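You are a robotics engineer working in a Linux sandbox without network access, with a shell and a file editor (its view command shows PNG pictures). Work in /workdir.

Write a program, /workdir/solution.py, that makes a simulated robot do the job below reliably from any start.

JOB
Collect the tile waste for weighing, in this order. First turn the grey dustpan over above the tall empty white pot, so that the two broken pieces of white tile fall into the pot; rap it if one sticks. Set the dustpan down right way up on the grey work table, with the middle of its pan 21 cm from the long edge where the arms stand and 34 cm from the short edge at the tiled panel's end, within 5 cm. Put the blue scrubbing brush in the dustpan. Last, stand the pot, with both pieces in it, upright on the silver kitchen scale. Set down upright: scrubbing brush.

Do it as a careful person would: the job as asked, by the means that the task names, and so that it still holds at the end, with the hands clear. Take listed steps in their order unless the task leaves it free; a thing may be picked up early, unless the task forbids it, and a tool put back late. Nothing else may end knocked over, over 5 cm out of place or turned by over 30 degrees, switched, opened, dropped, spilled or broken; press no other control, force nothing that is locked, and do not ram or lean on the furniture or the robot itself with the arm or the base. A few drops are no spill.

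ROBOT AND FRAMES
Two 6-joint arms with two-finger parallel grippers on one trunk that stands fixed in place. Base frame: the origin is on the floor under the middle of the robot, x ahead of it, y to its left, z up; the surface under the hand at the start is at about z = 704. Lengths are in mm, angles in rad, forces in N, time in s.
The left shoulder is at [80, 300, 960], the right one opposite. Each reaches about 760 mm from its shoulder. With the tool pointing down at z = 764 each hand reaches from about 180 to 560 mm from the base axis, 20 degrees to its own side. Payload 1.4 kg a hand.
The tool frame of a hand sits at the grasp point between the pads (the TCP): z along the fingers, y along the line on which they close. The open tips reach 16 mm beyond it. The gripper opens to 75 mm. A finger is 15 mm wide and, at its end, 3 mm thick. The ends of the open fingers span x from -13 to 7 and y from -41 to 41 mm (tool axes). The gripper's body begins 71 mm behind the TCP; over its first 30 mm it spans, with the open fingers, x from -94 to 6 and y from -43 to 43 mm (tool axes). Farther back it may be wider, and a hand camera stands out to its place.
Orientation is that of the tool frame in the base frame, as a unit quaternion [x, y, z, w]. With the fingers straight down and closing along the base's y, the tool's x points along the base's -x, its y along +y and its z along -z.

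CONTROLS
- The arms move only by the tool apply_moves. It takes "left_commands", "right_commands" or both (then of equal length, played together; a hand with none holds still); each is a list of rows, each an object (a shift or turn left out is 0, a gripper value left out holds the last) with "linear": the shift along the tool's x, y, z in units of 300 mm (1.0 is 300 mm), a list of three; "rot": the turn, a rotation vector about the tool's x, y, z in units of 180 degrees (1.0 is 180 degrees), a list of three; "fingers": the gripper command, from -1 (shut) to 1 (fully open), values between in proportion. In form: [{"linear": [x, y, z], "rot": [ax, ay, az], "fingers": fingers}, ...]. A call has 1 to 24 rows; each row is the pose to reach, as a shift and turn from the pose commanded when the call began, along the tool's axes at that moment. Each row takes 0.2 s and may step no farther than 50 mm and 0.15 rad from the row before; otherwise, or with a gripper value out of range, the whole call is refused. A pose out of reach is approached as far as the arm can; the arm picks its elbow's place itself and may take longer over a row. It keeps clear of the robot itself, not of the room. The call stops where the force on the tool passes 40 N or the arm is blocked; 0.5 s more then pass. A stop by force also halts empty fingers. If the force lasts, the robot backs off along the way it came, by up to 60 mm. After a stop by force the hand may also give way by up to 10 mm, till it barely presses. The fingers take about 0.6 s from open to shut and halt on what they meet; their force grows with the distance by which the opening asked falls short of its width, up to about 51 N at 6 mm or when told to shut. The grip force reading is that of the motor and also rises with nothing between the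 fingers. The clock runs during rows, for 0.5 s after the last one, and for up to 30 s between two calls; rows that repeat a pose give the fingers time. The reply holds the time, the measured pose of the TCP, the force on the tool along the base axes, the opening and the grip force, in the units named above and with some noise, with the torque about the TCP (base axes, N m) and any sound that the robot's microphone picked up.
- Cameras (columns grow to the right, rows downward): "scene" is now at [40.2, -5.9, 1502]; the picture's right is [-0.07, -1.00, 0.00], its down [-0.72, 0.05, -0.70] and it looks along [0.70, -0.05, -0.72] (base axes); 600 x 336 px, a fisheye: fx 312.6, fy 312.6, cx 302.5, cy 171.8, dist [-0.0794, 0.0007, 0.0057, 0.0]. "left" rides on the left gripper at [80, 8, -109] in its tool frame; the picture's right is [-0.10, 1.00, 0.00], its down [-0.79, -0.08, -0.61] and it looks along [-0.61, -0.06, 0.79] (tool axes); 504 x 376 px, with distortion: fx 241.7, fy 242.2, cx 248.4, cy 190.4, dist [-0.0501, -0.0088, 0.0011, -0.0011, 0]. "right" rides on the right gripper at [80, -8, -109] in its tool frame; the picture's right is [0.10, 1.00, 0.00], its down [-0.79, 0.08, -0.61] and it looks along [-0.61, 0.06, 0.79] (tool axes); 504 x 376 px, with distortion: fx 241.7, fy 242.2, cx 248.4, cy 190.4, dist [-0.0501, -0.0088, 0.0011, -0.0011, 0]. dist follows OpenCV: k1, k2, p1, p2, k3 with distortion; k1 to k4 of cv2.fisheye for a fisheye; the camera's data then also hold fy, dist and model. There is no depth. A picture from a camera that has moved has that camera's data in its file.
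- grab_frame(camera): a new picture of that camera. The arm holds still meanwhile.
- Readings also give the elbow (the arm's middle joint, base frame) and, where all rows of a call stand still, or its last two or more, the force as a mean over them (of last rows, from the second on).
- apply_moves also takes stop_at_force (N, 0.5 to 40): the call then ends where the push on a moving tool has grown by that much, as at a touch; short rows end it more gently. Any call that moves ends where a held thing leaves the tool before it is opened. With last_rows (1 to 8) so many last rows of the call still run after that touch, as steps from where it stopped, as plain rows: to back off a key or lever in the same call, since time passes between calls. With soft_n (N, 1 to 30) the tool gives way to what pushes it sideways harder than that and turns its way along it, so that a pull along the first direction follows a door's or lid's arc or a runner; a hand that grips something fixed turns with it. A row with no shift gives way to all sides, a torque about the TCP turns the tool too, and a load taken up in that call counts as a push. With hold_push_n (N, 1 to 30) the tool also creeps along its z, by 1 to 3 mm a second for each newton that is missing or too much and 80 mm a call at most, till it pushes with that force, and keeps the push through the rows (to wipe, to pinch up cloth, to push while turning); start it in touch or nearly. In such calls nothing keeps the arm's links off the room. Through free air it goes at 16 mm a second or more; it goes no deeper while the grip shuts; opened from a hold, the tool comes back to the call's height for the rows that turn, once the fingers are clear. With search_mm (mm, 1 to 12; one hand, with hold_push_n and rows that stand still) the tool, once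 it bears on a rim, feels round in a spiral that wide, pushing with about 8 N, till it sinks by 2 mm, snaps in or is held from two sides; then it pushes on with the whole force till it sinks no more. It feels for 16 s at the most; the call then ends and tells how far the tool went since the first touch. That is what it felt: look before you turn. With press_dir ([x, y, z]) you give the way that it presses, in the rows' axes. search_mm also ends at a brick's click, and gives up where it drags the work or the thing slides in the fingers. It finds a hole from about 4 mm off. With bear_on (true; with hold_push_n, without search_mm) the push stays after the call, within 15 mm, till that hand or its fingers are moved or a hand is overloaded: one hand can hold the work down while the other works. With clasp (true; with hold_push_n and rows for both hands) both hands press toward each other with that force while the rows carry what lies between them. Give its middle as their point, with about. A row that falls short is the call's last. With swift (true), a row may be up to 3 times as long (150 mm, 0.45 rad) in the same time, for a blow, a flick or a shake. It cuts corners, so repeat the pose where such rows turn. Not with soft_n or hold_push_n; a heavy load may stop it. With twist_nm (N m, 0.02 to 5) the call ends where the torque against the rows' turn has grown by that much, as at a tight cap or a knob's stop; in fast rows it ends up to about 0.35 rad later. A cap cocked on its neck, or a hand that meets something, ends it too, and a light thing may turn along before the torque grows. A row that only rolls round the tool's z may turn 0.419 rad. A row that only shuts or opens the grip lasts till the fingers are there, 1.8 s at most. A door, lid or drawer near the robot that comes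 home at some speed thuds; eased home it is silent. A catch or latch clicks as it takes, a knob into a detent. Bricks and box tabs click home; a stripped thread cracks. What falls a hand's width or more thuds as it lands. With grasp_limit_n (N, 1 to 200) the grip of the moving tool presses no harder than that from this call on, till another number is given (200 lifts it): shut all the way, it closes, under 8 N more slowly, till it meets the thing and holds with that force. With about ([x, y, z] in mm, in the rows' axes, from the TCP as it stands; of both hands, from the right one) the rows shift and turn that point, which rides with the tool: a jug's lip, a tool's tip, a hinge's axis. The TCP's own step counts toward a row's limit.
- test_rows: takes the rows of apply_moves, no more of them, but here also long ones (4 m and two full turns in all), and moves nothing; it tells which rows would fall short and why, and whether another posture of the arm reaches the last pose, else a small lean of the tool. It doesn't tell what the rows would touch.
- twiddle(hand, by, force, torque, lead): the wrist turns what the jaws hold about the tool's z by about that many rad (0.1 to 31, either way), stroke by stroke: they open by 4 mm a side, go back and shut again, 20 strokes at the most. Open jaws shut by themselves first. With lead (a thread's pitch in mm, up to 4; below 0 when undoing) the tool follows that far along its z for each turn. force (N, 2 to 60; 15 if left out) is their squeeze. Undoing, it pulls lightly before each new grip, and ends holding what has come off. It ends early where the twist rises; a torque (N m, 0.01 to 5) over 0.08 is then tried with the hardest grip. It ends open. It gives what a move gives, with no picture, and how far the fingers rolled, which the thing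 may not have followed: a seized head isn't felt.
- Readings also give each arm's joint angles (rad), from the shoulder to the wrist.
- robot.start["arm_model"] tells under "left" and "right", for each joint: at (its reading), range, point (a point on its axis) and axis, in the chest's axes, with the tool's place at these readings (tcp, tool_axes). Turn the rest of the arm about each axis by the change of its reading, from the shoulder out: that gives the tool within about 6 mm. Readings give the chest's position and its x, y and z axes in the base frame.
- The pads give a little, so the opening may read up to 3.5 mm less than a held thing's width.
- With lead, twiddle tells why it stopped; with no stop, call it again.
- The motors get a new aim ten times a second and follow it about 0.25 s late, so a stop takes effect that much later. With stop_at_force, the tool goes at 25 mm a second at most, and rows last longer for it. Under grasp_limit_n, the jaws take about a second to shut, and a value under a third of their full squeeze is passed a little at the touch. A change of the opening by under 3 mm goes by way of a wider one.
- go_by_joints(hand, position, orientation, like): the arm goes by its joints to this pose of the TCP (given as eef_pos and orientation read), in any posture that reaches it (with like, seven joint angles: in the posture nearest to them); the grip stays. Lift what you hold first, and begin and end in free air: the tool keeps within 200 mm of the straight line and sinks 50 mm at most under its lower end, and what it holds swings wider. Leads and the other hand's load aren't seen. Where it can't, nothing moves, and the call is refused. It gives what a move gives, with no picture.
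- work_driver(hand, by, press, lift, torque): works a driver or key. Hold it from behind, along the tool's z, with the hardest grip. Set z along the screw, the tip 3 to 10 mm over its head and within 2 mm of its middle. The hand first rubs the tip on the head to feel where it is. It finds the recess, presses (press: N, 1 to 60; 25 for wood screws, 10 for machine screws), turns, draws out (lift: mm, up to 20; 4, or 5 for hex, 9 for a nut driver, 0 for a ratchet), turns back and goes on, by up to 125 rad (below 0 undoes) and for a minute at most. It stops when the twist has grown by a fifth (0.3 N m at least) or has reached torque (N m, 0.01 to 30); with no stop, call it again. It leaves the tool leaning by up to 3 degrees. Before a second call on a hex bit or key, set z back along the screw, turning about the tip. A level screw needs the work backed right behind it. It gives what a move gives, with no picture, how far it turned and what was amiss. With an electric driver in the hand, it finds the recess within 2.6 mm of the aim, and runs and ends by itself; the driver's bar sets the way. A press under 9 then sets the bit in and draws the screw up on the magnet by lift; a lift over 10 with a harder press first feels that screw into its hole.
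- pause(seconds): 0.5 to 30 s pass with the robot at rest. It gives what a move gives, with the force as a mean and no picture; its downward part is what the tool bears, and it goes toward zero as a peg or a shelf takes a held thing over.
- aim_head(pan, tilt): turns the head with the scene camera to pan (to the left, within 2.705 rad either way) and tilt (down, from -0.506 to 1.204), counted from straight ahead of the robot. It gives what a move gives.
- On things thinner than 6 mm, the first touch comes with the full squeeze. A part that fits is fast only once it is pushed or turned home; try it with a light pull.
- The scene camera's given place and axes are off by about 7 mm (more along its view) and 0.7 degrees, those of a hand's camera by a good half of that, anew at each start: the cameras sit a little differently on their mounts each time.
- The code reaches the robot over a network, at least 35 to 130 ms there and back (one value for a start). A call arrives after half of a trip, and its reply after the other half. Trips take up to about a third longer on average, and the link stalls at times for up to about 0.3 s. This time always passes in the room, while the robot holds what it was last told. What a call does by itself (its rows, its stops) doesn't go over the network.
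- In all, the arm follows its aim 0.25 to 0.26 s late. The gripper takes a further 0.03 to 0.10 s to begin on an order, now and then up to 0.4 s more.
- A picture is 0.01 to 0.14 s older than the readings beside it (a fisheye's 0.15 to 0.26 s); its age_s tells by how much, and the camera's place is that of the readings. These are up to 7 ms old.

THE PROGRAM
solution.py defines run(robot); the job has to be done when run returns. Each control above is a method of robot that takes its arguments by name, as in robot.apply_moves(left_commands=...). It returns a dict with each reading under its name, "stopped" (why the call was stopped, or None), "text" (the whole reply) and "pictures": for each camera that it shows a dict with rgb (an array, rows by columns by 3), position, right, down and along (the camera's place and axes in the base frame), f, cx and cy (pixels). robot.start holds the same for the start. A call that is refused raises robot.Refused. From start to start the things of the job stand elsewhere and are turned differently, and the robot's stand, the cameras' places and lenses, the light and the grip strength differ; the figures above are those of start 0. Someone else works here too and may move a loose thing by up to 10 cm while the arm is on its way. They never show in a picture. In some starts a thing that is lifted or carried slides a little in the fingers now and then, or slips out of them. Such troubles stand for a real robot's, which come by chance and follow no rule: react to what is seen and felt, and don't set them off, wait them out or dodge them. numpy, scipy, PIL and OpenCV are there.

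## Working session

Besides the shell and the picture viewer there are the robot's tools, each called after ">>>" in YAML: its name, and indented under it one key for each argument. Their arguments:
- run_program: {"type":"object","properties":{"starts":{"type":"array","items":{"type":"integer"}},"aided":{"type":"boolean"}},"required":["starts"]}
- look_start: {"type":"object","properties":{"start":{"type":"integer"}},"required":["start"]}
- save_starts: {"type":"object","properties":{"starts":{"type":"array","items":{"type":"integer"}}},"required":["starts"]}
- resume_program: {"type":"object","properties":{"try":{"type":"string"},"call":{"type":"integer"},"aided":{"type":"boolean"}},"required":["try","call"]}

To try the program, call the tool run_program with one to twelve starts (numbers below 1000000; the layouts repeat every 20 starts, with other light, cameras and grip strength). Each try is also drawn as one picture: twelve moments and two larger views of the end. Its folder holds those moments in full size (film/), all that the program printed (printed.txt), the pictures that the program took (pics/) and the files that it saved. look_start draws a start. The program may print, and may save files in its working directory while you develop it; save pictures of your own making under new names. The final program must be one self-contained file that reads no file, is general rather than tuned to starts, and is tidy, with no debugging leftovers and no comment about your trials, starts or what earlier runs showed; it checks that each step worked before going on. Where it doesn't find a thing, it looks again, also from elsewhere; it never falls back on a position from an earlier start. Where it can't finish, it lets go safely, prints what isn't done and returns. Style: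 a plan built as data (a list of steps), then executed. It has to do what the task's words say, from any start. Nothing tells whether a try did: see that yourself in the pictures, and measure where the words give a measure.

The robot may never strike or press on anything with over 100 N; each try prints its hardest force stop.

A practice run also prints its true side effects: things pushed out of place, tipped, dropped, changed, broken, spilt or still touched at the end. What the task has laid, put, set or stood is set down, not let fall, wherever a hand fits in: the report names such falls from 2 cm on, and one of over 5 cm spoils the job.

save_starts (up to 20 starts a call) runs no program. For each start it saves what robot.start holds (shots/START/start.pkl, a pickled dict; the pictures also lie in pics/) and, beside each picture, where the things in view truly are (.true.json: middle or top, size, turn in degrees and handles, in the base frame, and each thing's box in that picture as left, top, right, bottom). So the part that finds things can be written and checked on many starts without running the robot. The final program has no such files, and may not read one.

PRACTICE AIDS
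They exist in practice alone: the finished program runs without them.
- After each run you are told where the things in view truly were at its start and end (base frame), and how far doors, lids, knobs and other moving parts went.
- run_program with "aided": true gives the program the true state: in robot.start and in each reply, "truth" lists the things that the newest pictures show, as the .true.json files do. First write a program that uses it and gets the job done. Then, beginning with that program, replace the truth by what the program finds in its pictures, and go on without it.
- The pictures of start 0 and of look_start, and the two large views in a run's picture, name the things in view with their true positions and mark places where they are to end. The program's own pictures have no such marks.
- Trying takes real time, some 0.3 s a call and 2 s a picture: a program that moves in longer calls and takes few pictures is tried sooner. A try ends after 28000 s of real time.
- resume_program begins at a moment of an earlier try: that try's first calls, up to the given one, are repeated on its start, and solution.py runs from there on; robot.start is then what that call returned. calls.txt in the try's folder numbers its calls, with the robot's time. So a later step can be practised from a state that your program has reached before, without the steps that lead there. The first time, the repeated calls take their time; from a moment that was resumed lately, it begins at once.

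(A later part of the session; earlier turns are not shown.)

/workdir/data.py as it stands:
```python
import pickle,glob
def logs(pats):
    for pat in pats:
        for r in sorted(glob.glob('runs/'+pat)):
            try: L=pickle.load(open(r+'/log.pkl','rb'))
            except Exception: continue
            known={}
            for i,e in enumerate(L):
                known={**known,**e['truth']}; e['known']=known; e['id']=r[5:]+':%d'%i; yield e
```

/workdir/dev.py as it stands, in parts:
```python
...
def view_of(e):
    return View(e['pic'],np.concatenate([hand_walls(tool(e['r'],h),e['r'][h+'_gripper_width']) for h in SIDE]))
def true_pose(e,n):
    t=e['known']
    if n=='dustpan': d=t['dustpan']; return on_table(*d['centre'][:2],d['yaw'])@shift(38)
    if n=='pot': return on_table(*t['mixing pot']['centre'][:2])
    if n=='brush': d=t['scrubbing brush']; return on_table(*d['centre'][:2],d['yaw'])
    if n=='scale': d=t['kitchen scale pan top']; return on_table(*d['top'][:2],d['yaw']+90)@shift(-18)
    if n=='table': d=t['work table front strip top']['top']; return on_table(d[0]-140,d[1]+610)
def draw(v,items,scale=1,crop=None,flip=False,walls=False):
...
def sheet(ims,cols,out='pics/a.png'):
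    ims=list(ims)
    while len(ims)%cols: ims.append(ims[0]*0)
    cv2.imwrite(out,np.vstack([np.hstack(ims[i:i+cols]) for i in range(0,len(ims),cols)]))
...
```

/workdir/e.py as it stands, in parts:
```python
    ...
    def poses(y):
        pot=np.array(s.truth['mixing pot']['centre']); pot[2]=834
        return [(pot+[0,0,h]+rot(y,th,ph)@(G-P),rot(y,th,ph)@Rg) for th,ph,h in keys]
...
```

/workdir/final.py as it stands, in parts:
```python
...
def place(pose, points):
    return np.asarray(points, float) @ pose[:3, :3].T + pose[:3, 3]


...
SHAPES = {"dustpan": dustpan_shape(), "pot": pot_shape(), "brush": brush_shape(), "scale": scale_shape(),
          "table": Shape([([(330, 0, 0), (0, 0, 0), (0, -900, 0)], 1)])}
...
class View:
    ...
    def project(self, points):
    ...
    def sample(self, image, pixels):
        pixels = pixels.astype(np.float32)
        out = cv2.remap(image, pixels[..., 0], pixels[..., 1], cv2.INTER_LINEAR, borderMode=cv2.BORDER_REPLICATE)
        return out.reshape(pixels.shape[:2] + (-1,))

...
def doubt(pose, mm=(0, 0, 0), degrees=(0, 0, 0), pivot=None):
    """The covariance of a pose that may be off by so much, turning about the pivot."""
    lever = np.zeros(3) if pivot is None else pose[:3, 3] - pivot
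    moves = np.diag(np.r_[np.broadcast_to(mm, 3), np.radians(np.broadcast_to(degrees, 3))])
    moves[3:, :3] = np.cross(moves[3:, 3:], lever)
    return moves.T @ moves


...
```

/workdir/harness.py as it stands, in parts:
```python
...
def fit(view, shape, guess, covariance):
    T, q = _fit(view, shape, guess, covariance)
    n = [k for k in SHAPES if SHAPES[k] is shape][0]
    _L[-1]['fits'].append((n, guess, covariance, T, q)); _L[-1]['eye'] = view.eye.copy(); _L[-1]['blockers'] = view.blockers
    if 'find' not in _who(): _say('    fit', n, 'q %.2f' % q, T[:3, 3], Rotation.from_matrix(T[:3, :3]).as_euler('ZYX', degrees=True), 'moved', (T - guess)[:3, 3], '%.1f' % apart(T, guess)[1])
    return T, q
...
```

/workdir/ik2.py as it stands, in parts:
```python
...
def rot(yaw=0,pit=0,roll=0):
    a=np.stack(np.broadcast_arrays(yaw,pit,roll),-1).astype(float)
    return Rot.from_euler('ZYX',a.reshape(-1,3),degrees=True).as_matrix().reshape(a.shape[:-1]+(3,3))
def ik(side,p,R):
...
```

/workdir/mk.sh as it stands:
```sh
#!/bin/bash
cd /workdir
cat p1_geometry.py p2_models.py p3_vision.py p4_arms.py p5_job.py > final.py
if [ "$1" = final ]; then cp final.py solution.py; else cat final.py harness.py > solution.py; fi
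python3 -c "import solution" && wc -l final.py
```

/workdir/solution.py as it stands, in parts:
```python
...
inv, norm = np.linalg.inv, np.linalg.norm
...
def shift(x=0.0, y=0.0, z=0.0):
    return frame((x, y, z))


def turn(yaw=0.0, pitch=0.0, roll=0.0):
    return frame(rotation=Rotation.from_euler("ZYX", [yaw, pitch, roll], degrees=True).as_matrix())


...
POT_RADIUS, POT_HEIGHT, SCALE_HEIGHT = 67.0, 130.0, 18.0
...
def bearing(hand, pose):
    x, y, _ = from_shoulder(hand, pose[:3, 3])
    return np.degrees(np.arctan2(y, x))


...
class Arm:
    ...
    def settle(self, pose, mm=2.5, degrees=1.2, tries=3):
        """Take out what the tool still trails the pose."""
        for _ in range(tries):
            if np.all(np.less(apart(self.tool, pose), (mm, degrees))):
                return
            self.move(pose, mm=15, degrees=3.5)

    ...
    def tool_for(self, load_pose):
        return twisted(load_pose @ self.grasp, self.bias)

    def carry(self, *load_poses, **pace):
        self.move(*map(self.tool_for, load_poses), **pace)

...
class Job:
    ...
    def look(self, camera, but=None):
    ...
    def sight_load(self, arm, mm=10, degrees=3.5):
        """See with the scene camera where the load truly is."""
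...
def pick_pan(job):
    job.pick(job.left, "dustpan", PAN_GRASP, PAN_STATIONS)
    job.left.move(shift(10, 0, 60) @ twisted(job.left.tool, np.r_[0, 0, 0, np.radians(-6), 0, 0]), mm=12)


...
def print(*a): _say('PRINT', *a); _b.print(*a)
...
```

```bash
cd /workdir && for s in 0 15; do grep -E "TRUE|heard|fit dustpan" runs/019_start$s/full.txt | sed 's/.*heard/heard/' | tail -32 | cut -c1-230; echo; done
```

```text
      TRUE pan [ 0.9 -5.1 -3.3] corner [164. 123.  66.] tri in pan [ 70. -43.  10.] pot [100. 201.  65.] quad in pan [-18. -35.   7.] pot [ 13. 210.  54.]
    fit dustpan q 0.79 [470.3 214.  882.9] [ 0.8 -5.5 -2. ] moved [-1.4 -0.9 -1.1] 0.8
      TRUE pan [-57.  -10.   13.8] corner [-12.  25.  60.] tri in pan [ 48. -63.   9.] pot [-99.  80.  66.] quad in pan [-18. -35.   7.] pot [-165.  107.   60.]
    fit dustpan q 0.73 [480.2 171.1 904.8] [-56.3 -10.   12.7] moved [2.6 3.1 8.2] 2.2
      TRUE pan [-58.3  -8.4  11.2] corner [-16.   0.  40.] tri in pan [ 39. -75.   8.] pot [-111.   45.   42.] quad in pan [-25. -43.   8.] pot [-175.   76.   39.]
      TRUE pan [-57.8  -7.6  11.8] corner [-16.   2.  33.] tri in pan [ 40. -75.   9.] pot [-111.   47.   38.] quad in pan [-25. -44.   8.] pot [-176.   78.   35.]
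      TRUE pan [-57.4  -7.2  32.3] corner [-23.  -7.  25.] tri in pan [ 39. -74.   7.] pot [-120.   30.   44.] quad in pan [-55. -89.   7.] pot [-212.   18.   24.]
    fit dustpan q 0.69 [435.  157.4 912. ] [-56.9  -7.9  30.9] moved [ 0.3 -0.  -1.9] 1.6
      TRUE pan [-57.3  -7.8  36.3] corner [-19.   4.  29.] tri in pan [ 39. -75.   8.] pot [-117.   38.   49.] quad in pan [-55. -89.   7.] pot [-209.   27.   28.]
      TRUE pan [-59.5  -1.8  57. ] corner [-27.   2.  21.] tri in pan [ 53. -97.   9.] pot [-107.    9.   43.] quad in pan [-56. -89.   6.] pot [-216.   15.   45.]
    fit dustpan q 0.79 [420.3 143.9 957.6] [-59.   -1.5  57.8] moved [2.8 0.8 1.8] 3.2
      TRUE pan [-57.4  -3.   54.9] corner [-19.   1.  33.] tri in pan [  52. -113.    8.] pot [-101.    0.   40.] quad in pan [-55. -89.   7.] pot [-209.   15.   53.]
      TRUE pan [-58.    5.4  69.9] corner [-22.   7.  27.] tri in pan [  53. -113.    8.] pot [-101.    3.   46.] quad in pan [-55. -89.   6.] pot [-205.   13.   78.]
    fit dustpan q 0.72 [406.2 116.4 993.4] [-57.8   4.9  70.7] moved [-1.6  0.8  0.9] 1.2
      TRUE pan [-57.8  13.4  75.6] corner [-5. 11. 31.] tri in pan [  52. -113.   10.] pot [-81.   5.  60.] quad in pan [-55. -89.   7.] pot [-180.   13.  107.]
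    fit dustpan q 0.71 [ 416.9   84.7 1013.3] [-57.4  10.4  78.2] moved [-1.9  2.3 -1.5] 3.8
      TRUE pan [-57.   18.4  73.1] corner [-20.   4.  21.] tri in pan [  53. -113.    9.] pot [-93.  -2.  57.] quad in pan [-55. -89.   8.] pot [-189.    7.  112.]
      TRUE pan [-57.2  20.4  72.9] corner [-16.   5.  19.] tri in pan [  53. -112.   10.] pot [-86.  -0.  58.] quad in pan [-54. -90.   8.] pot [-180.    8.  115.]
      TRUE pan [-57.8  23.4  72.5] corner [-17.   2.  18.] tri in pan [  52. -113.    9.] pot [-87.  -3.  60.] quad in pan [-49. -89.   8.] pot [-170.    6.  121.]
      TRUE pan [-58.1  25.8  73.3] corner [-14.   0.  17.] tri in pan [  52. -113.    8.] pot [-83.  -4.  62.] quad in pan [-24. -89.   7.] pot [-141.    4.  116.]
      TRUE pan [-58.2  28.9  74. ] corner [-15.   2.  16.] tri in pan [  52. -112.    8.] pot [-80.  -2.  65.] quad in pan [-24. -89.   7.] pot [-136.    5.  121.]
      TRUE pan [-57.9  32.4  75.7] corner [-18.   4.  14.] tri in pan [ 121. -113.   10.] pot [-22.  -3.  30.] quad in pan [ 12. -89.   8.] pot [-102.    5.  108.]
      TRUE pan [-58.1  34.1  76.7] corner [-36.  -6.  19.] tri in pan [ 250. -212.  -17.] pot [   9.   -9. -122.] quad in pan [ 230. -212.  -35.] pot [  -9.    8. -115.]
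      TRUE pan [-59.7  35.8  78.9] corner [-36. -13.  18.] tri in pan [ 252. -207.  -20.] pot [  10.   -9. -122.] quad in pan [ 232. -209.  -37.] pot [  -9.    8. -115.]
      TRUE pan [-58.9  38.1  82.4] corner [-40. -10.   9.] tri in pan [ 253. -194.   -9.] pot [  10.   -9. -122.] quad in pan [ 234. -198.  -27.] pot [  -9.    8. -115.]
      TRUE pan [-59.8  39.4  86.1] corner [-37. -10.   9.] tri in pan [ 252. -193.   -4.] pot [  10.   -9. -122.] quad in pan [ 233. -199.  -22.] pot [  -9.    8. -115.]
      TRUE pan [-56.4  39.3  91.3] corner [-38.  -9.  22.] tri in pan [ 260. -204.    4.] pot [   9.  -10. -122.] quad in pan [ 242. -211.  -14.] pot [  -9.    8. -115.]
      TRUE pan [-52.8  40.4  96.5] corner [-34.  -6.  18.] tri in pan [ 256. -200.   14.] pot [   9.  -10. -122.] quad in pan [ 239. -208.   -4.] pot [  -8.    9. -115.]
      TRUE pan [-49.8  41.6 102. ] corner [-36.  -5.  18.] tri in pan [ 259. -195.   22.] pot [   8.  -11. -122.] quad in pan [ 242. -204.    4.] pot [  -8.    9. -115.]
      TRUE pan [-46.4  41.7 107.6] corner [-34.  -1.  23.] tri in pan [ 260. -196.   35.] pot [   7.  -11. -122.] quad in pan [ 244. -206.   16.] pot [  -7.   10. -115.]
      TRUE pan [-43.9  41.5 111.6] corner [-31.  -2.  27.] tri in pan [ 260. -199.   42.] pot [   7.  -11. -122.] quad in pan [ 245. -210.   23.] pot [  -7.   10. -115.]
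      TRUE pan [-40.9  41.7 115.9] corner [-30.  -3.  25.] tri in pan [ 258. -195.   47.] pot [   6.  -12. -122.] quad in pan [ 244. -208.   28.] pot [  -6.   10. -115.]

      TRUE pan [-56.2  -9.1  11.9] corner [-13.   2.  42.] tri in pan [  -4. -113.    7.] pot [-150.   10.   28.] quad in pan [-50. -63.   7.] pot [-197.   58.   31.]
      TRUE pan [-56.2  -9.1  11.9] corner [-15.  -0.  39.] tri in pan [  -5. -112.    8.] pot [-152.    8.   26.] quad in pan [-50. -63.   7.] pot [-198.   56.   28.]
      TRUE pan [-55.6  -6.3  32.4] corner [-27.  -9.  23.] tri in pan [  -4. -112.    7.] pot [-164.   -4.   19.] quad in pan [-50. -65.   7.] pot [-213.   36.   39.]
    fit dustpan q 0.73 [450.3 158.8 915. ] [-54.6  -5.4  29.4] moved [-3.1 -1.5  1.8] 2.0
      TRUE pan [-55.7  -8.3  37.2] corner [-17.   5.  27.] tri in pan [  -5. -114.    8.] pot [-155.    7.   17.] quad in pan [-51. -65.   7.] pot [-204.   46.   39.]
      TRUE pan [-56.6  -1.6  58. ] corner [-24.   7.  15.] tri in pan [  -5. -112.    8.] pot [-161.    6.   23.] quad in pan [-51. -65.   8.] pot [-208.   31.   62.]
    fit dustpan q 0.78 [443.  142.1 950.8] [-56.9  -1.4  57.2] moved [ 5.6  0.5 -4.8] 2.8
      TRUE pan [-55.6  -2.1  56. ] corner [-21.  -0.  24.] tri in pan [  -4. -113.    7.] pot [-159.   -0.   30.] quad in pan [-50. -65.   8.] pot [-206.   26.   68.]
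      TRUE pan [-53.8  -3.2  55.9] corner [-16.  10.  36.] tri in pan [  -4. -113.    8.] pot [-153.    9.   40.] quad in pan [-50. -65.   8.] pot [-201.   37.   77.]
      TRUE pan [-54.8   5.   70.9] corner [-20.   9.  34.] tri in pan [  -4. -113.    7.] pot [-155.    6.   57.] quad in pan [-50. -65.   6.] pot [-197.   23.  106.]
    fit dustpan q 0.75 [430.2 113.2 998.5] [-54.2   5.9  70.3] moved [ 0.1 -1.7  0.5] 2.0
      TRUE pan [-54.9   3.2  71. ] corner [-9.  9. 40.] tri in pan [  -4. -112.    7.] pot [-145.    7.   59.] quad in pan [-50. -64.   7.] pot [-189.   23.  107.]
      TRUE pan [-55.7   5.   70.9] corner [-19.   4.  23.] tri in pan [  -3. -113.    8.] pot [-153.    1.   46.] quad in pan [-50. -65.   7.] pot [-196.   16.   95.]
      TRUE pan [-54.9  12.   75.7] corner [-9. 10. 29.] tri in pan [  -5. -112.    8.] pot [-141.    6.   69.] quad in pan [-51. -64.   7.] pot [-176.   19.  124.]
    fit dustpan q 0.73 [ 439.2   85.9 1009.3] [-53.8  12.6  75.7] moved [ 0.3 -0.4 -2.5] 1.1
      TRUE pan [-55.4  14.6  75.5] corner [-20.   8.  21.] tri in pan [  -4. -113.    8.] pot [-149.    3.   66.] quad in pan [-50. -64.   7.] pot [-182.   16.  123.]
      TRUE pan [-56.3  17.1  75.3] corner [-15.   3.  20.] tri in pan [  -3. -113.    8.] pot [-143.   -1.   70.] quad in pan [-50. -66.   7.] pot [-174.   12.  127.]
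      TRUE pan [-56.1  20.3  76.1] corner [-16.   3.  15.] tri in pan [  51. -112.   10.] pot [-89.  -3.  54.] quad in pan [-11. -86.   8.] pot [-138.    5.   99.]
      TRUE pan [-55.6  23.   75.9] corner [-14.   4.  14.] tri in pan [  51. -113.    7.] pot [-86.   0.  56.] quad in pan [-11. -86.   7.] pot [-132.    7.  104.]
      TRUE pan [-55.6  26.4  77.7] corner [-17.   6.  11.] tri in pan [  52. -112.    9.] pot [-84.   1.  57.] quad in pan [-10. -86.   8.] pot [-129.    7.  107.]
      TRUE pan [-55.6  28.3  78.6] corner [-11.   6.  10.] tri in pan [  51. -113.    9.] pot [-79.  -0.  58.] quad in pan [-11. -86.   8.] pot [-121.    6.  111.]
      TRUE pan [-55.7  30.9  78.3] corner [-12.   2.   9.] tri in pan [  51. -112.    7.] pot [-77.  -2.  60.] quad in pan [-11. -86.   7.] pot [-117.    4.  114.]
      TRUE pan [-56.4  32.7  82.9] corner [-13.   5.  10.] tri in pan [  51. -112.    9.] pot [-75.  -1.  63.] quad in pan [-11. -86.   8.] pot [-114.    2.  118.]
      TRUE pan [-55.4  34.4  85.2] corner [-15.   3.   7.] tri in pan [  51. -113.    8.] pot [-77.  -3.  61.] quad in pan [-10. -86.   7.] pot [-113.    0.  118.]
      TRUE pan [-55.4  35.2  88.8] corner [-11.   5.   8.] tri in pan [  50. -113.    6.] pot [-73.  -0.  63.] quad in pan [-11. -86.   6.] pot [-108.    0.  120.]
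      TRUE pan [-52.5  36.2  95. ] corner [-11.   8.   9.] tri in pan [  51. -113.    9.] pot [-73.  -1.  65.] quad in pan [-11. -86.   8.] pot [-107.   -3.  123.]
      TRUE pan [-49.   37.   98.8] corner [-11.   6.   8.] tri in pan [  50. -112.    6.] pot [-72.  -1.  65.] quad in pan [-11. -86.   7.] pot [-105.   -5.  123.]
heard: thud
      TRUE pan [-45.1  37.4 105.1] corner [-20.  26.  19.] tri in pan [ 239. -207.   57.] pot [   6.   -6. -122.] quad in pan [ 137. -185.   97.] pot [-69. -50. -52.]
      TRUE pan [-44.   39.1 106.9] corner [-27.  18.   7.] tri in pan [ 239. -191.   46.] pot [   6.   -6. -122.] quad in pan [ 185. -201.  183.] pot [ -68. -134. -126.]
      TRUE pan [-41.   37.7 111.7] corner [-18.  19.  20.] tri in pan [ 238. -204.   61.] pot [   5.   -6. -122.] quad in pan [ 177. -207.  195.] pot [ -75. -130. -126.]
      TRUE pan [-37.4  38.6 117.3] corner [-19.  26.  19.] tri in pan [ 239. -192.   73.] pot [   5.   -6. -122.] quad in pan [ 173. -189.  205.] pot [ -83. -125. -126.]
```

```bash
cd /workdir && cat > x1.py <<'E'

def empty_pan(job):
    arm = job.left
    pick_pan(job)
    arm.carry(shift(z=POT_HEIGHT + 55) @ job.poses["dustpan"] @ turn(0, -6), mm=25)
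    view = job.sight_load(arm)
    pot = job.poses['pot']
    for index, p in enumerate([0,10,14,17,20,23,26,29,32,35,38,41,44,47,50,54,58]):
        pose = shift(*pot[:3,3]) @ shift(z=POT_HEIGHT+15+max(0,20-p)) @ turn(bearing('left',pot)+10,p,0) @ inv(shift(150,-38,0))
        arm.carry(pose, degrees=4 if index<2 else 2)
        if index<3:
            job.sight_load(arm); arm.settle(arm.tool_for(pose), 5, 2.5, 2)
        job.look('left')
PLAN=[bring_pot_near, empty_pan]
E
./mk.sh; cat x1.py >> solution.py
cat > s10.py <<'E'
from ik2 import *
np.set_printoptions(precision=2,suppress=True,linewidth=220)
P=np.array([150,-120,8.]); ys=np.arange(-90,90,2)
keys=np.array([(35,75,10),(45,75,5),(55,75,5),(65,75,5),(45,45,5),(55,45,5),(65,45,5),(55,95,5),(55,115,10),(65,115,10),(45,115,10)],float)
print(keys.T)
for a in (-30,-42,-50):
  G=np.array([-31,121,23.]); Rg=rot(0,a)@D
  for d in (440,480,520,560,600):
    pot=np.array([60+d,300,834.])
    R=rot(ys[:,None],keys[None,:,0],keys[None,:,1]); q,m=ik(1,pot+keys[:,2,None]*[0,0,1]+R@(G-P),R@Rg)
    print(a,d,ys[m.argmax(0)],m.max(0))
E
python3 s10.py
```

```text
724 final.py
[[ 35.  45.  55.  65.  45.  55.  65.  55.  55.  65.  45.]
 [ 75.  75.  75.  75.  45.  45.  45.  95. 115. 115. 115.]
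 [ 10.   5.   5.   5.   5.   5.   5.   5.  10.  10.  10.]]
-30 440 [-26 -30 -38 -48 -90 -90 -90 -22  -8  -8  -8] [ 0.68  0.61  0.46  0.24 -0.04 -0.06 -0.1   0.44  0.24  0.32  0.14]
-30 480 [-26 -32 -46 -56 -90 -90 -90 -22  -6 -10  -4] [ 0.67  0.55  0.28  0.1  -0.3  -0.32 -0.36  0.38  0.24  0.18  0.15]
-30 520 [-26 -40 -54 -64 -90 -90 -90 -26  -6 -16   0] [ 0.65  0.38  0.14 -0.01 -0.59 -0.61 -0.64  0.25  0.15 -0.03  0.13]
-30 560 [-34 -50 -64 -72 -90 -90 -90 -32 -10 -20   0] [ 0.49  0.21 -0.02 -0.04 -0.9  -0.92 -0.95  0.1  -0.   -0.03  0.11]
-30 600 [-46 -66 -78 -82 -90 -90 -90 -40 -16 -26  -4] [ 0.32 -0.   -0.01 -0.04 -1.24 -1.25 -1.28 -0.   -0.01 -0.04 -0.05]
-42 440 [-18 -28 -38 -52  88  88  88 -18  -4  -8  -6] [ 0.74  0.58  0.41  0.21 -0.07 -0.1  -0.15  0.5   0.42  0.36  0.34]
-42 480 [-18 -30 -46 -62  88  88  88 -20  -4 -12  -2] [ 0.71  0.53  0.25  0.04 -0.33 -0.36 -0.41  0.4   0.37  0.18  0.33]
-42 520 [-20 -38 -60 -70  88  88  88 -28  -8 -18   0] [ 0.68  0.37  0.06 -0.02 -0.61 -0.64 -0.69  0.24  0.22  0.06  0.34]
-42 560 [-28 -54 -74 -82  88  88  88 -34 -12 -22  -2] [ 0.54  0.16 -0.   -0.   -0.91 -0.95 -1.    0.12  0.1  -0.07  0.25]
-42 600 [-44 -88 -90 -90  88  88  88 -42 -18 -30  -6] [ 0.32 -0.05 -0.07 -0.09 -1.24 -1.28 -1.34 -0.03 -0.03 -0.02  0.12]
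-50 440 [-14 -26 -38 -56  78  88  88 -18  -2 -10  -2] [ 0.74  0.57  0.36  0.14 -0.03 -0.05 -0.09  0.47  0.48  0.32  0.44]
-50 480 [-16 -28 -50 -66  76  88  88 -20  -4 -14   0] [ 0.72  0.52  0.2  -0.02 -0.28 -0.3  -0.34  0.39  0.38  0.2   0.45]
-50 520 [-16 -38 -64 -78  74  88  88 -28  -8 -20   2] [ 0.68  0.35 -0.01 -0.   -0.55 -0.58 -0.62  0.24  0.25  0.06  0.43]
-50 560 [-24 -64 -90 -90  74  88  88 -36 -14 -26  -2] [ 0.55  0.01 -0.01 -0.04 -0.85 -0.87 -0.92  0.1   0.11 -0.02  0.29]
-50 600 [-46 -76 -90 -90  72  88  88 -46 -20 -32  -6] [ 0.28 -0.22 -0.27 -0.29 -1.17 -1.2  -1.24 -0.01 -0.01 -0.06  0.18]
```

>>> run_program:
  starts: [5]
  aided: true

```text
start 5: the program ran to its end; ended at 65 s after 67 calls; force stops 0; side effects: dustpan tipped; dustpan is still touched; picture: runs/020_start5/film.png
truly, at the start (base frame, mm): dustpan middle [442.0, 256.0, 736.0], turned 0.0 degrees; mixing pot middle [429.0, -19.0, 769.0], turned -42.0 degrees; broken tile piece middle [550.0, 213.0, 714.0], turned -90.0 degrees; broken tile piece middle [462.0, 221.0, 711.0], turned -90.0 degrees; work table front strip top [380.0, -20.0, 704.0], turned -90.0 degrees; scrubbing brush middle [503.0, 505.0, 746.0], turned 85.0 degrees; dustpan top [480.0, 256.0, 709.0], turned 0.0 degrees; kitchen scale pan top [398.0, -214.0, 722.0], turned -90.0 degrees; kitchen scale middle [380.0, -214.0, 713.0], turned -90.0 degrees; kitchen scale tare button middle [294.0, -269.0, 723.0], slid to -0.0 (shut 0.0, open 2.0); rubber mallet middle [600.0, -124.0, 733.0], turned -87.0 degrees; tiling sponge middle [630.0, 475.0, 727.0]; notched spreader middle [600.0, -574.0, 739.0], turned -86.0 degrees; suction lifter middle [380.0, -690.0, 760.0], turned -90.0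 degrees
truly, at the end (base frame, mm): dustpan middle [341.0, 74.0, 991.0], turned -31.0 degrees; mixing pot middle [429.0, -19.0, 769.0], turned -42.0 degrees; broken tile piece middle [375.0, 15.0, 905.0], turned -114.0 degrees; scrubbing brush middle [503.0, 505.0, 746.0], turned 85.0 degrees; kitchen scale pan top [398.0, -214.0, 722.0], turned -90.0 degrees; lifter lever middle [359.0, -690.0, 766.0], turned to 48.0 degrees (shut 48.0, open 0.0); suction lifter middle [380.0, -690.0, 760.0], turned -90.0 degrees; grout float middle [380.0, -870.0, 739.0], turned -98.0 degrees; notched spreader middle [600.0, -574.0, 739.0], turned -86.0 degrees
truly, parts that move: kitchen scale tare button slides from 0 (shut) to 2 (open) mm: -0 at the start, -0 to -0 on the way, -0 at the end; lifter lever turns from 48 (shut) to 0 (open) degrees: 48 at the start, 48 to 48 on the way, 48 at the end
```

```bash
cd /workdir && grep -E "TRUE|heard|reach" runs/020_start5/full.txt | sed 's/.*heard/heard/' | tail -28 | cut -c1-230; python3 - <<'E'
from dev import *
L=list(logs(['020*']))
ims=[draw(view_of(e),[],1,flip=True) for e in L if e['cam']=='left']
sheet([ims[i] for i in (0,1,3,8,12,-1)],3)
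E
```

```text
      TRUE pan [-1.3  3.4 -3.6] corner [168. 155. -78.] tri in pan [ 71. -43.  10.] pot [106. 234. -71.] quad in pan [-17. -35.   7.] pot [ 19. 241. -69.]
      TRUE pan [-1.4 -5.1 -0. ] corner [164. 158.  64.] tri in pan [ 71. -42.  11.] pot [101. 238.  68.] quad in pan [-17. -35.   8.] pot [ 14. 244.  58.]
      TRUE pan [-31.5  -1.5   1.4] corner [-15. -82.  46.] tri in pan [ 70. -42.   9.] pot [-78.  -3.  55.] quad in pan [-16. -36.   7.] pot [-164.    4.   51.]
      TRUE pan [-30.3   0.1  -1. ] corner [-18. -82.  44.] tri in pan [ 70. -43.   7.] pot [-80.  -3.  49.] quad in pan [-17. -35.   5.] pot [-168.    5.   47.]
      TRUE pan [-31.3  10.7   2.3] corner [-21. -84.  23.] tri in pan [ 71. -41.  11.] pot [-80.  -4.  48.] quad in pan [-17. -35.   9.] pot [-166.    2.   62.]
      TRUE pan [-30.3  11.   -1.6] corner [-17. -84.  36.] tri in pan [ 70. -43.   8.] pot [-77.  -5.  53.] quad in pan [-17. -35.   7.] pot [-163.    3.   68.]
      TRUE pan [-30.8  14.7  -1.9] corner [-16. -85.  35.] tri in pan [ 70. -43.   9.] pot [-76.  -6.  56.] quad in pan [-17. -35.   7.] pot [-161.    2.   76.]
      TRUE pan [-30.9  17.   -1.1] corner [-17. -86.  33.] tri in pan [ 70. -43.  10.] pot [-75.  -7.  58.] quad in pan [-17. -35.   7.] pot [-159.    1.   81.]
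      TRUE pan [-30.9  20.2  -0.9] corner [-17. -85.  31.] tri in pan [ 70. -43.   9.] pot [-73.  -6.  59.] quad in pan [  7. -35.   8.] pot [-133.    2.   79.]
heard: thud
      TRUE pan [-30.4  23.   -1.1] corner [-14. -85.  32.] tri in pan [ 208.  -33. -132.] pot [   3.    2. -122.] quad in pan [ 64. -33.   7.] pot [-76.   4.  63.]
      TRUE pan [-31.7  26.1  -0.4] corner [-17. -89.  29.] tri in pan [ 217.  -31. -125.] pot [   3.    2. -122.] quad in pan [ 65. -32.   9.] pot [-75.   1.  65.]
      TRUE pan [-31.5  28.9  -1.2] corner [-14. -87.  30.] tri in pan [ 221.  -31. -122.] pot [   3.    2. -122.] quad in pan [ 65. -32.   8.] pot [-71.   3.  68.]
      TRUE pan [-30.9  32.1  -1.5] corner [-13. -87.  31.] tri in pan [ 228.  -30. -118.] pot [   3.    2. -122.] quad in pan [ 64. -32.   6.] pot [-70.   2.  70.]
      TRUE pan [-30.9  35.1  -0.4] corner [-14. -85.  27.] tri in pan [ 232.  -35. -111.] pot [   3.    2. -122.] quad in pan [ 65. -34.   8.] pot [-66.   4.  71.]
      TRUE pan [-32.   39.1   0.4] corner [-18. -87.  22.] tri in pan [239. -34. -98.] pot [   3.    2. -122.] quad in pan [ 65. -32.   7.] pot [-66.   2.  70.]
  60.5 l empty_pan/carry/move 2 [401.9 184.1 989. ] [-30.2   0.7  -0.5] w 2.4 F [-8.5  3.1 -7. ]  left hand out of reach, approached as far as the arm can: row 2 (row 2: joint 4 at its end (1 is at the shoulder); short by 3.0 mm a
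      TRUE pan [-31.4  41.9  -1. ] corner [-16. -88.  23.] tri in pan [243. -31. -93.] pot [   3.    2. -122.] quad in pan [ 65. -32.   8.] pot [-63.   2.  72.]
  61.4 l empty_pan/carry/move 3 [402.1 184.  989.1] [-30.2   0.6  -0.5] w 2.4 F [ 0.5 -0.5 -1.9]  left hand out of reach, approached as far as the arm can: row 1 (row 1: joint 4 at its end (1 is at the shoulder); short by 4.0 mm a
      TRUE pan [-31.4  41.9  -1. ] corner [-16. -88.  23.] tri in pan [243. -31. -93.] pot [   3.    2. -122.] quad in pan [ 65. -33.   8.] pot [-63.   1.  72.]
  62.3 l empty_pan/carry/move 4 [401.9 184.1 988. ] [-30.3   0.9  -0.6] w 2.4 F [-5.6  2.3 -4.4]  left hand out of reach, approached as far as the arm can: row 1 (row 1: joint 4 at its end (1 is at the shoulder); short by 6.0 mm a
      TRUE pan [-31.4  41.9  -1. ] corner [-16. -88.  22.] tri in pan [243. -31. -92.] pot [   3.    2. -122.] quad in pan [ 65. -33.   8.] pot [-63.   1.  71.]
  63.2 l empty_pan/carry/move 5 [401.7 183.3 988.1] [-30.4   0.9  -0.6] w 2.4 F [-3.3  2.3 -3.1]  left hand out of reach, approached as far as the arm can: row 1 (row 1: joint 4 at its end (1 is at the shoulder); short by 7.0 mm a
      TRUE pan [-31.2  42.   -0.3] corner [-17. -88.  20.] tri in pan [243. -32. -91.] pot [   3.    2. -122.] quad in pan [ 64. -33.   8.] pot [-64.   1.  71.]
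  64.1 l empty_pan/carry/move 7 [401.7 183.3 988.1] [-30.4   0.9  -0.6] w 2.4 F [-3.4  1.8 -3.6]  left hand out of reach, approached as far as the arm can: row 1 (row 1: joint 4 at its end (1 is at the shoulder); short by 5.0 mm a
      TRUE pan [-31.2  42.   -0.3] corner [-17. -88.  20.] tri in pan [243. -32. -91.] pot [   3.    2. -122.] quad in pan [ 64. -33.   8.] pot [-64.   1.  71.]
  65.0 l empty_pan/carry/move 9 [401.7 183.2 988.1] [-30.4   0.9  -0.6] w 2.4 F [-3.8  2.2 -3.3]  left hand out of reach, approached as far as the arm can: row 1 (row 1: joint 4 at its end (1 is at the shoulder); short by 6.0 mm a
      TRUE pan [-31.2  42.   -0.3] corner [-17. -88.  20.] tri in pan [243. -32. -91.] pot [   3.    2. -122.] quad in pan [ 64. -33.   8.] pot [-64.   1.  71.]
```

View /workdir/pics/a.png

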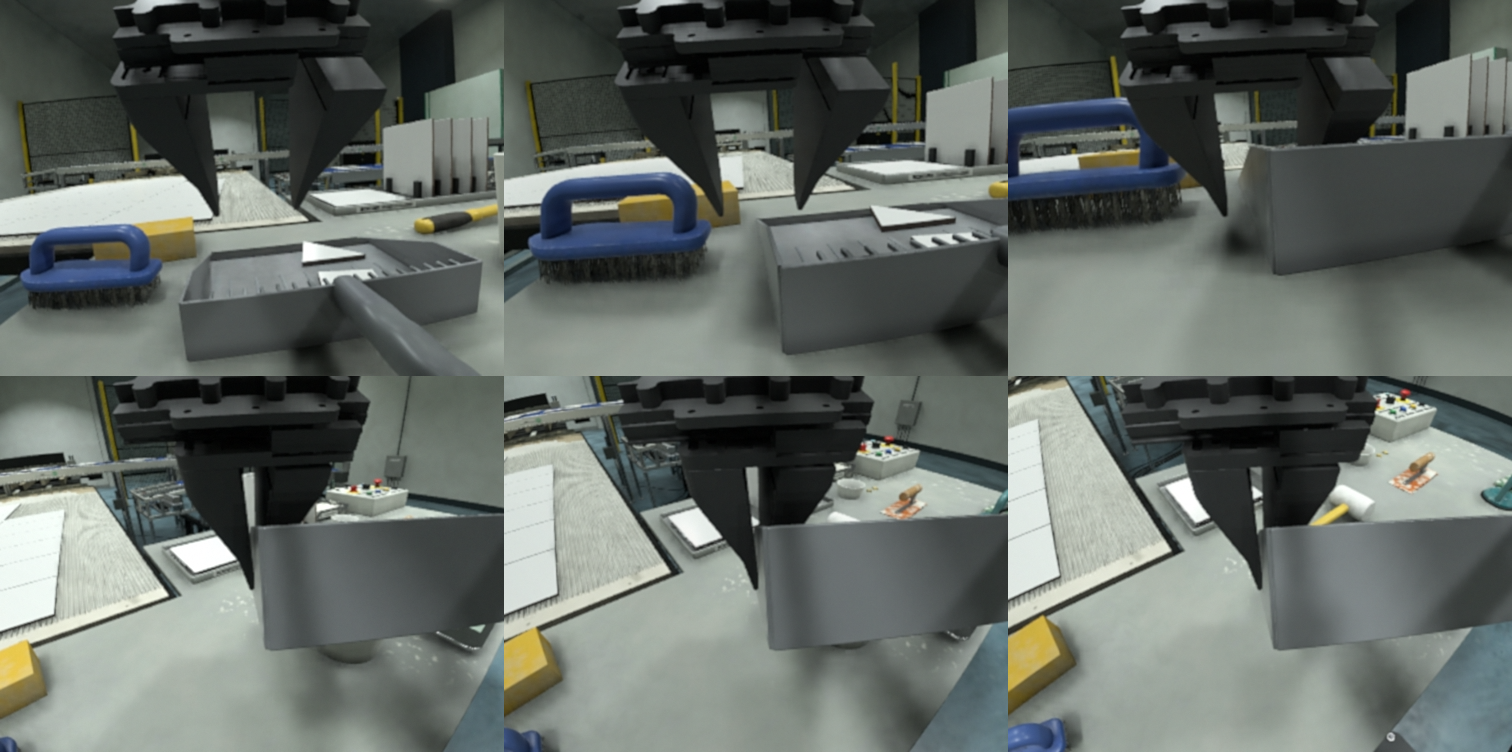

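```bash
cd /workdir && cat > s10.py <<'E'
from ik2 import *
np.set_printoptions(precision=2,suppress=True,linewidth=220)
ys=np.arange(-70,60,2)
keys=np.array([(150,-38,0,0,0,40),(150,-38,0,12,0,25),(150,-38,0,30,0,8),(140,-70,0,15,12,30),(135,-115,0,15,30,30),(135,-118,4,15,50,25),(132,-120,8,25,70,20),(130,-120,12,38,82,15),(128,-120,15,44,93,12),(128,-120,15,46,106,12),(128,-120,15,46,120,15)],float)
for a in (-42,):
  G=np.array([-31,121,23.]); Rg=rot(0,a)@D
  for d in (440,480,520,540,560,580,600):
    pot=np.array([60+d,300,834.])
    R=rot(ys[:,None],keys[None,:,3],keys[None,:,4]); q,m=ik(1,pot+keys[:,5,None]*[0,0,1]+np.einsum('ykij,kj->yki',R,G-keys[:,:3]),R@Rg)
    print(a,d,ys[m.argmax(0)],m.max(0))
    Y=np.array([15,15,15,0,-12,-18,-20,-24,-20,-10,2]); print('      fixed',m[np.abs(ys[:,None]-Y).argmin(0),np.arange(len(Y))])
E
python3 s10.py
python3 - <<'E'
from dev import *
ims=[]
for e in logs(['009*','018*','012_start2[12]']):
    if e['cam']!='scene' or 'dustpan' not in e['truth'] or e['truth']['dustpan']['tilt']>0 or not ('survey' in e.get('tag','')): continue
    v=view_of(e); g=true_pose(e,'dustpan'); T,q=fit(v,SHAPES['dustpan'],g,doubt(g,(12,12,2),(.4,.4,3)))
    G=np.stack(np.meshgrid(np.arange(150,-100,-1.),np.arange(140,-140,-1.),[10],indexing='ij'),-1)[:,:,0]
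    ims.append(v.sample(v.rgb,v.project(place(T,G)))[:,:,::-1].astype('u1'))
sheet(ims[:18],6)
E
```

```text
-42 440 [-14  -2  20   4 -10 -18 -16 -16 -14  -8   0] [0.93 0.92 0.52 0.8  0.76 0.95 0.86 0.7  0.59 0.44 0.29]
      fixed [0.39 0.67 0.52 0.8  0.76 0.95 0.78 0.56 0.47 0.43 0.27]
-42 480 [-12   2  24   6  -6 -20 -16 -16 -12  -6   2] [0.99 0.96 0.52 0.81 0.75 0.95 0.84 0.69 0.59 0.45 0.3 ]
      fixed [0.48 0.78 0.51 0.8  0.74 0.94 0.77 0.54 0.43 0.37 0.3 ]
-42 520 [-10   6  28   8  -4 -22 -14 -18 -16  -6   4] [1.05 1.   0.5  0.8  0.71 0.93 0.84 0.62 0.47 0.41 0.27]
      fixed [0.59 0.91 0.47 0.78 0.69 0.92 0.77 0.52 0.4  0.33 0.22]
-42 540 [ -8  10  30  10  -2 -24 -16 -22 -18  -8   2] [1.08 1.02 0.48 0.79 0.68 0.9  0.83 0.55 0.42 0.35 0.19]
      fixed [0.66 0.98 0.44 0.77 0.65 0.89 0.76 0.51 0.39 0.31 0.19]
-42 560 [ -6  16  30  12   0 -22 -18 -26 -22 -12   0] [1.11 1.03 0.46 0.78 0.65 0.87 0.79 0.46 0.34 0.25 0.12]
      fixed [ 0.72  1.02  0.41  0.74  0.61  0.86  0.76  0.38  0.22  0.21 -0.01]
-42 580 [ -6  18  32  12   0 -22 -22 -32 -26 -14  -2] [1.14 1.02 0.43 0.75 0.61 0.82 0.71 0.38 0.27 0.2  0.06]
      fixed [ 0.8   1.01  0.37  0.71  0.54  0.82  0.69 -0.05 -0.1  -0.1  -0.13]
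-42 600 [ -4  20  34  14   2 -14 -30 -38 -30 -18  -4] [ 1.19  1.01  0.4   0.73  0.55  0.75  0.61  0.3   0.21  0.13 -0.  ]
      fixed [ 0.87  1.    0.31  0.67  0.34  0.71  0.47 -0.18 -0.23 -0.23 -0.26]
```

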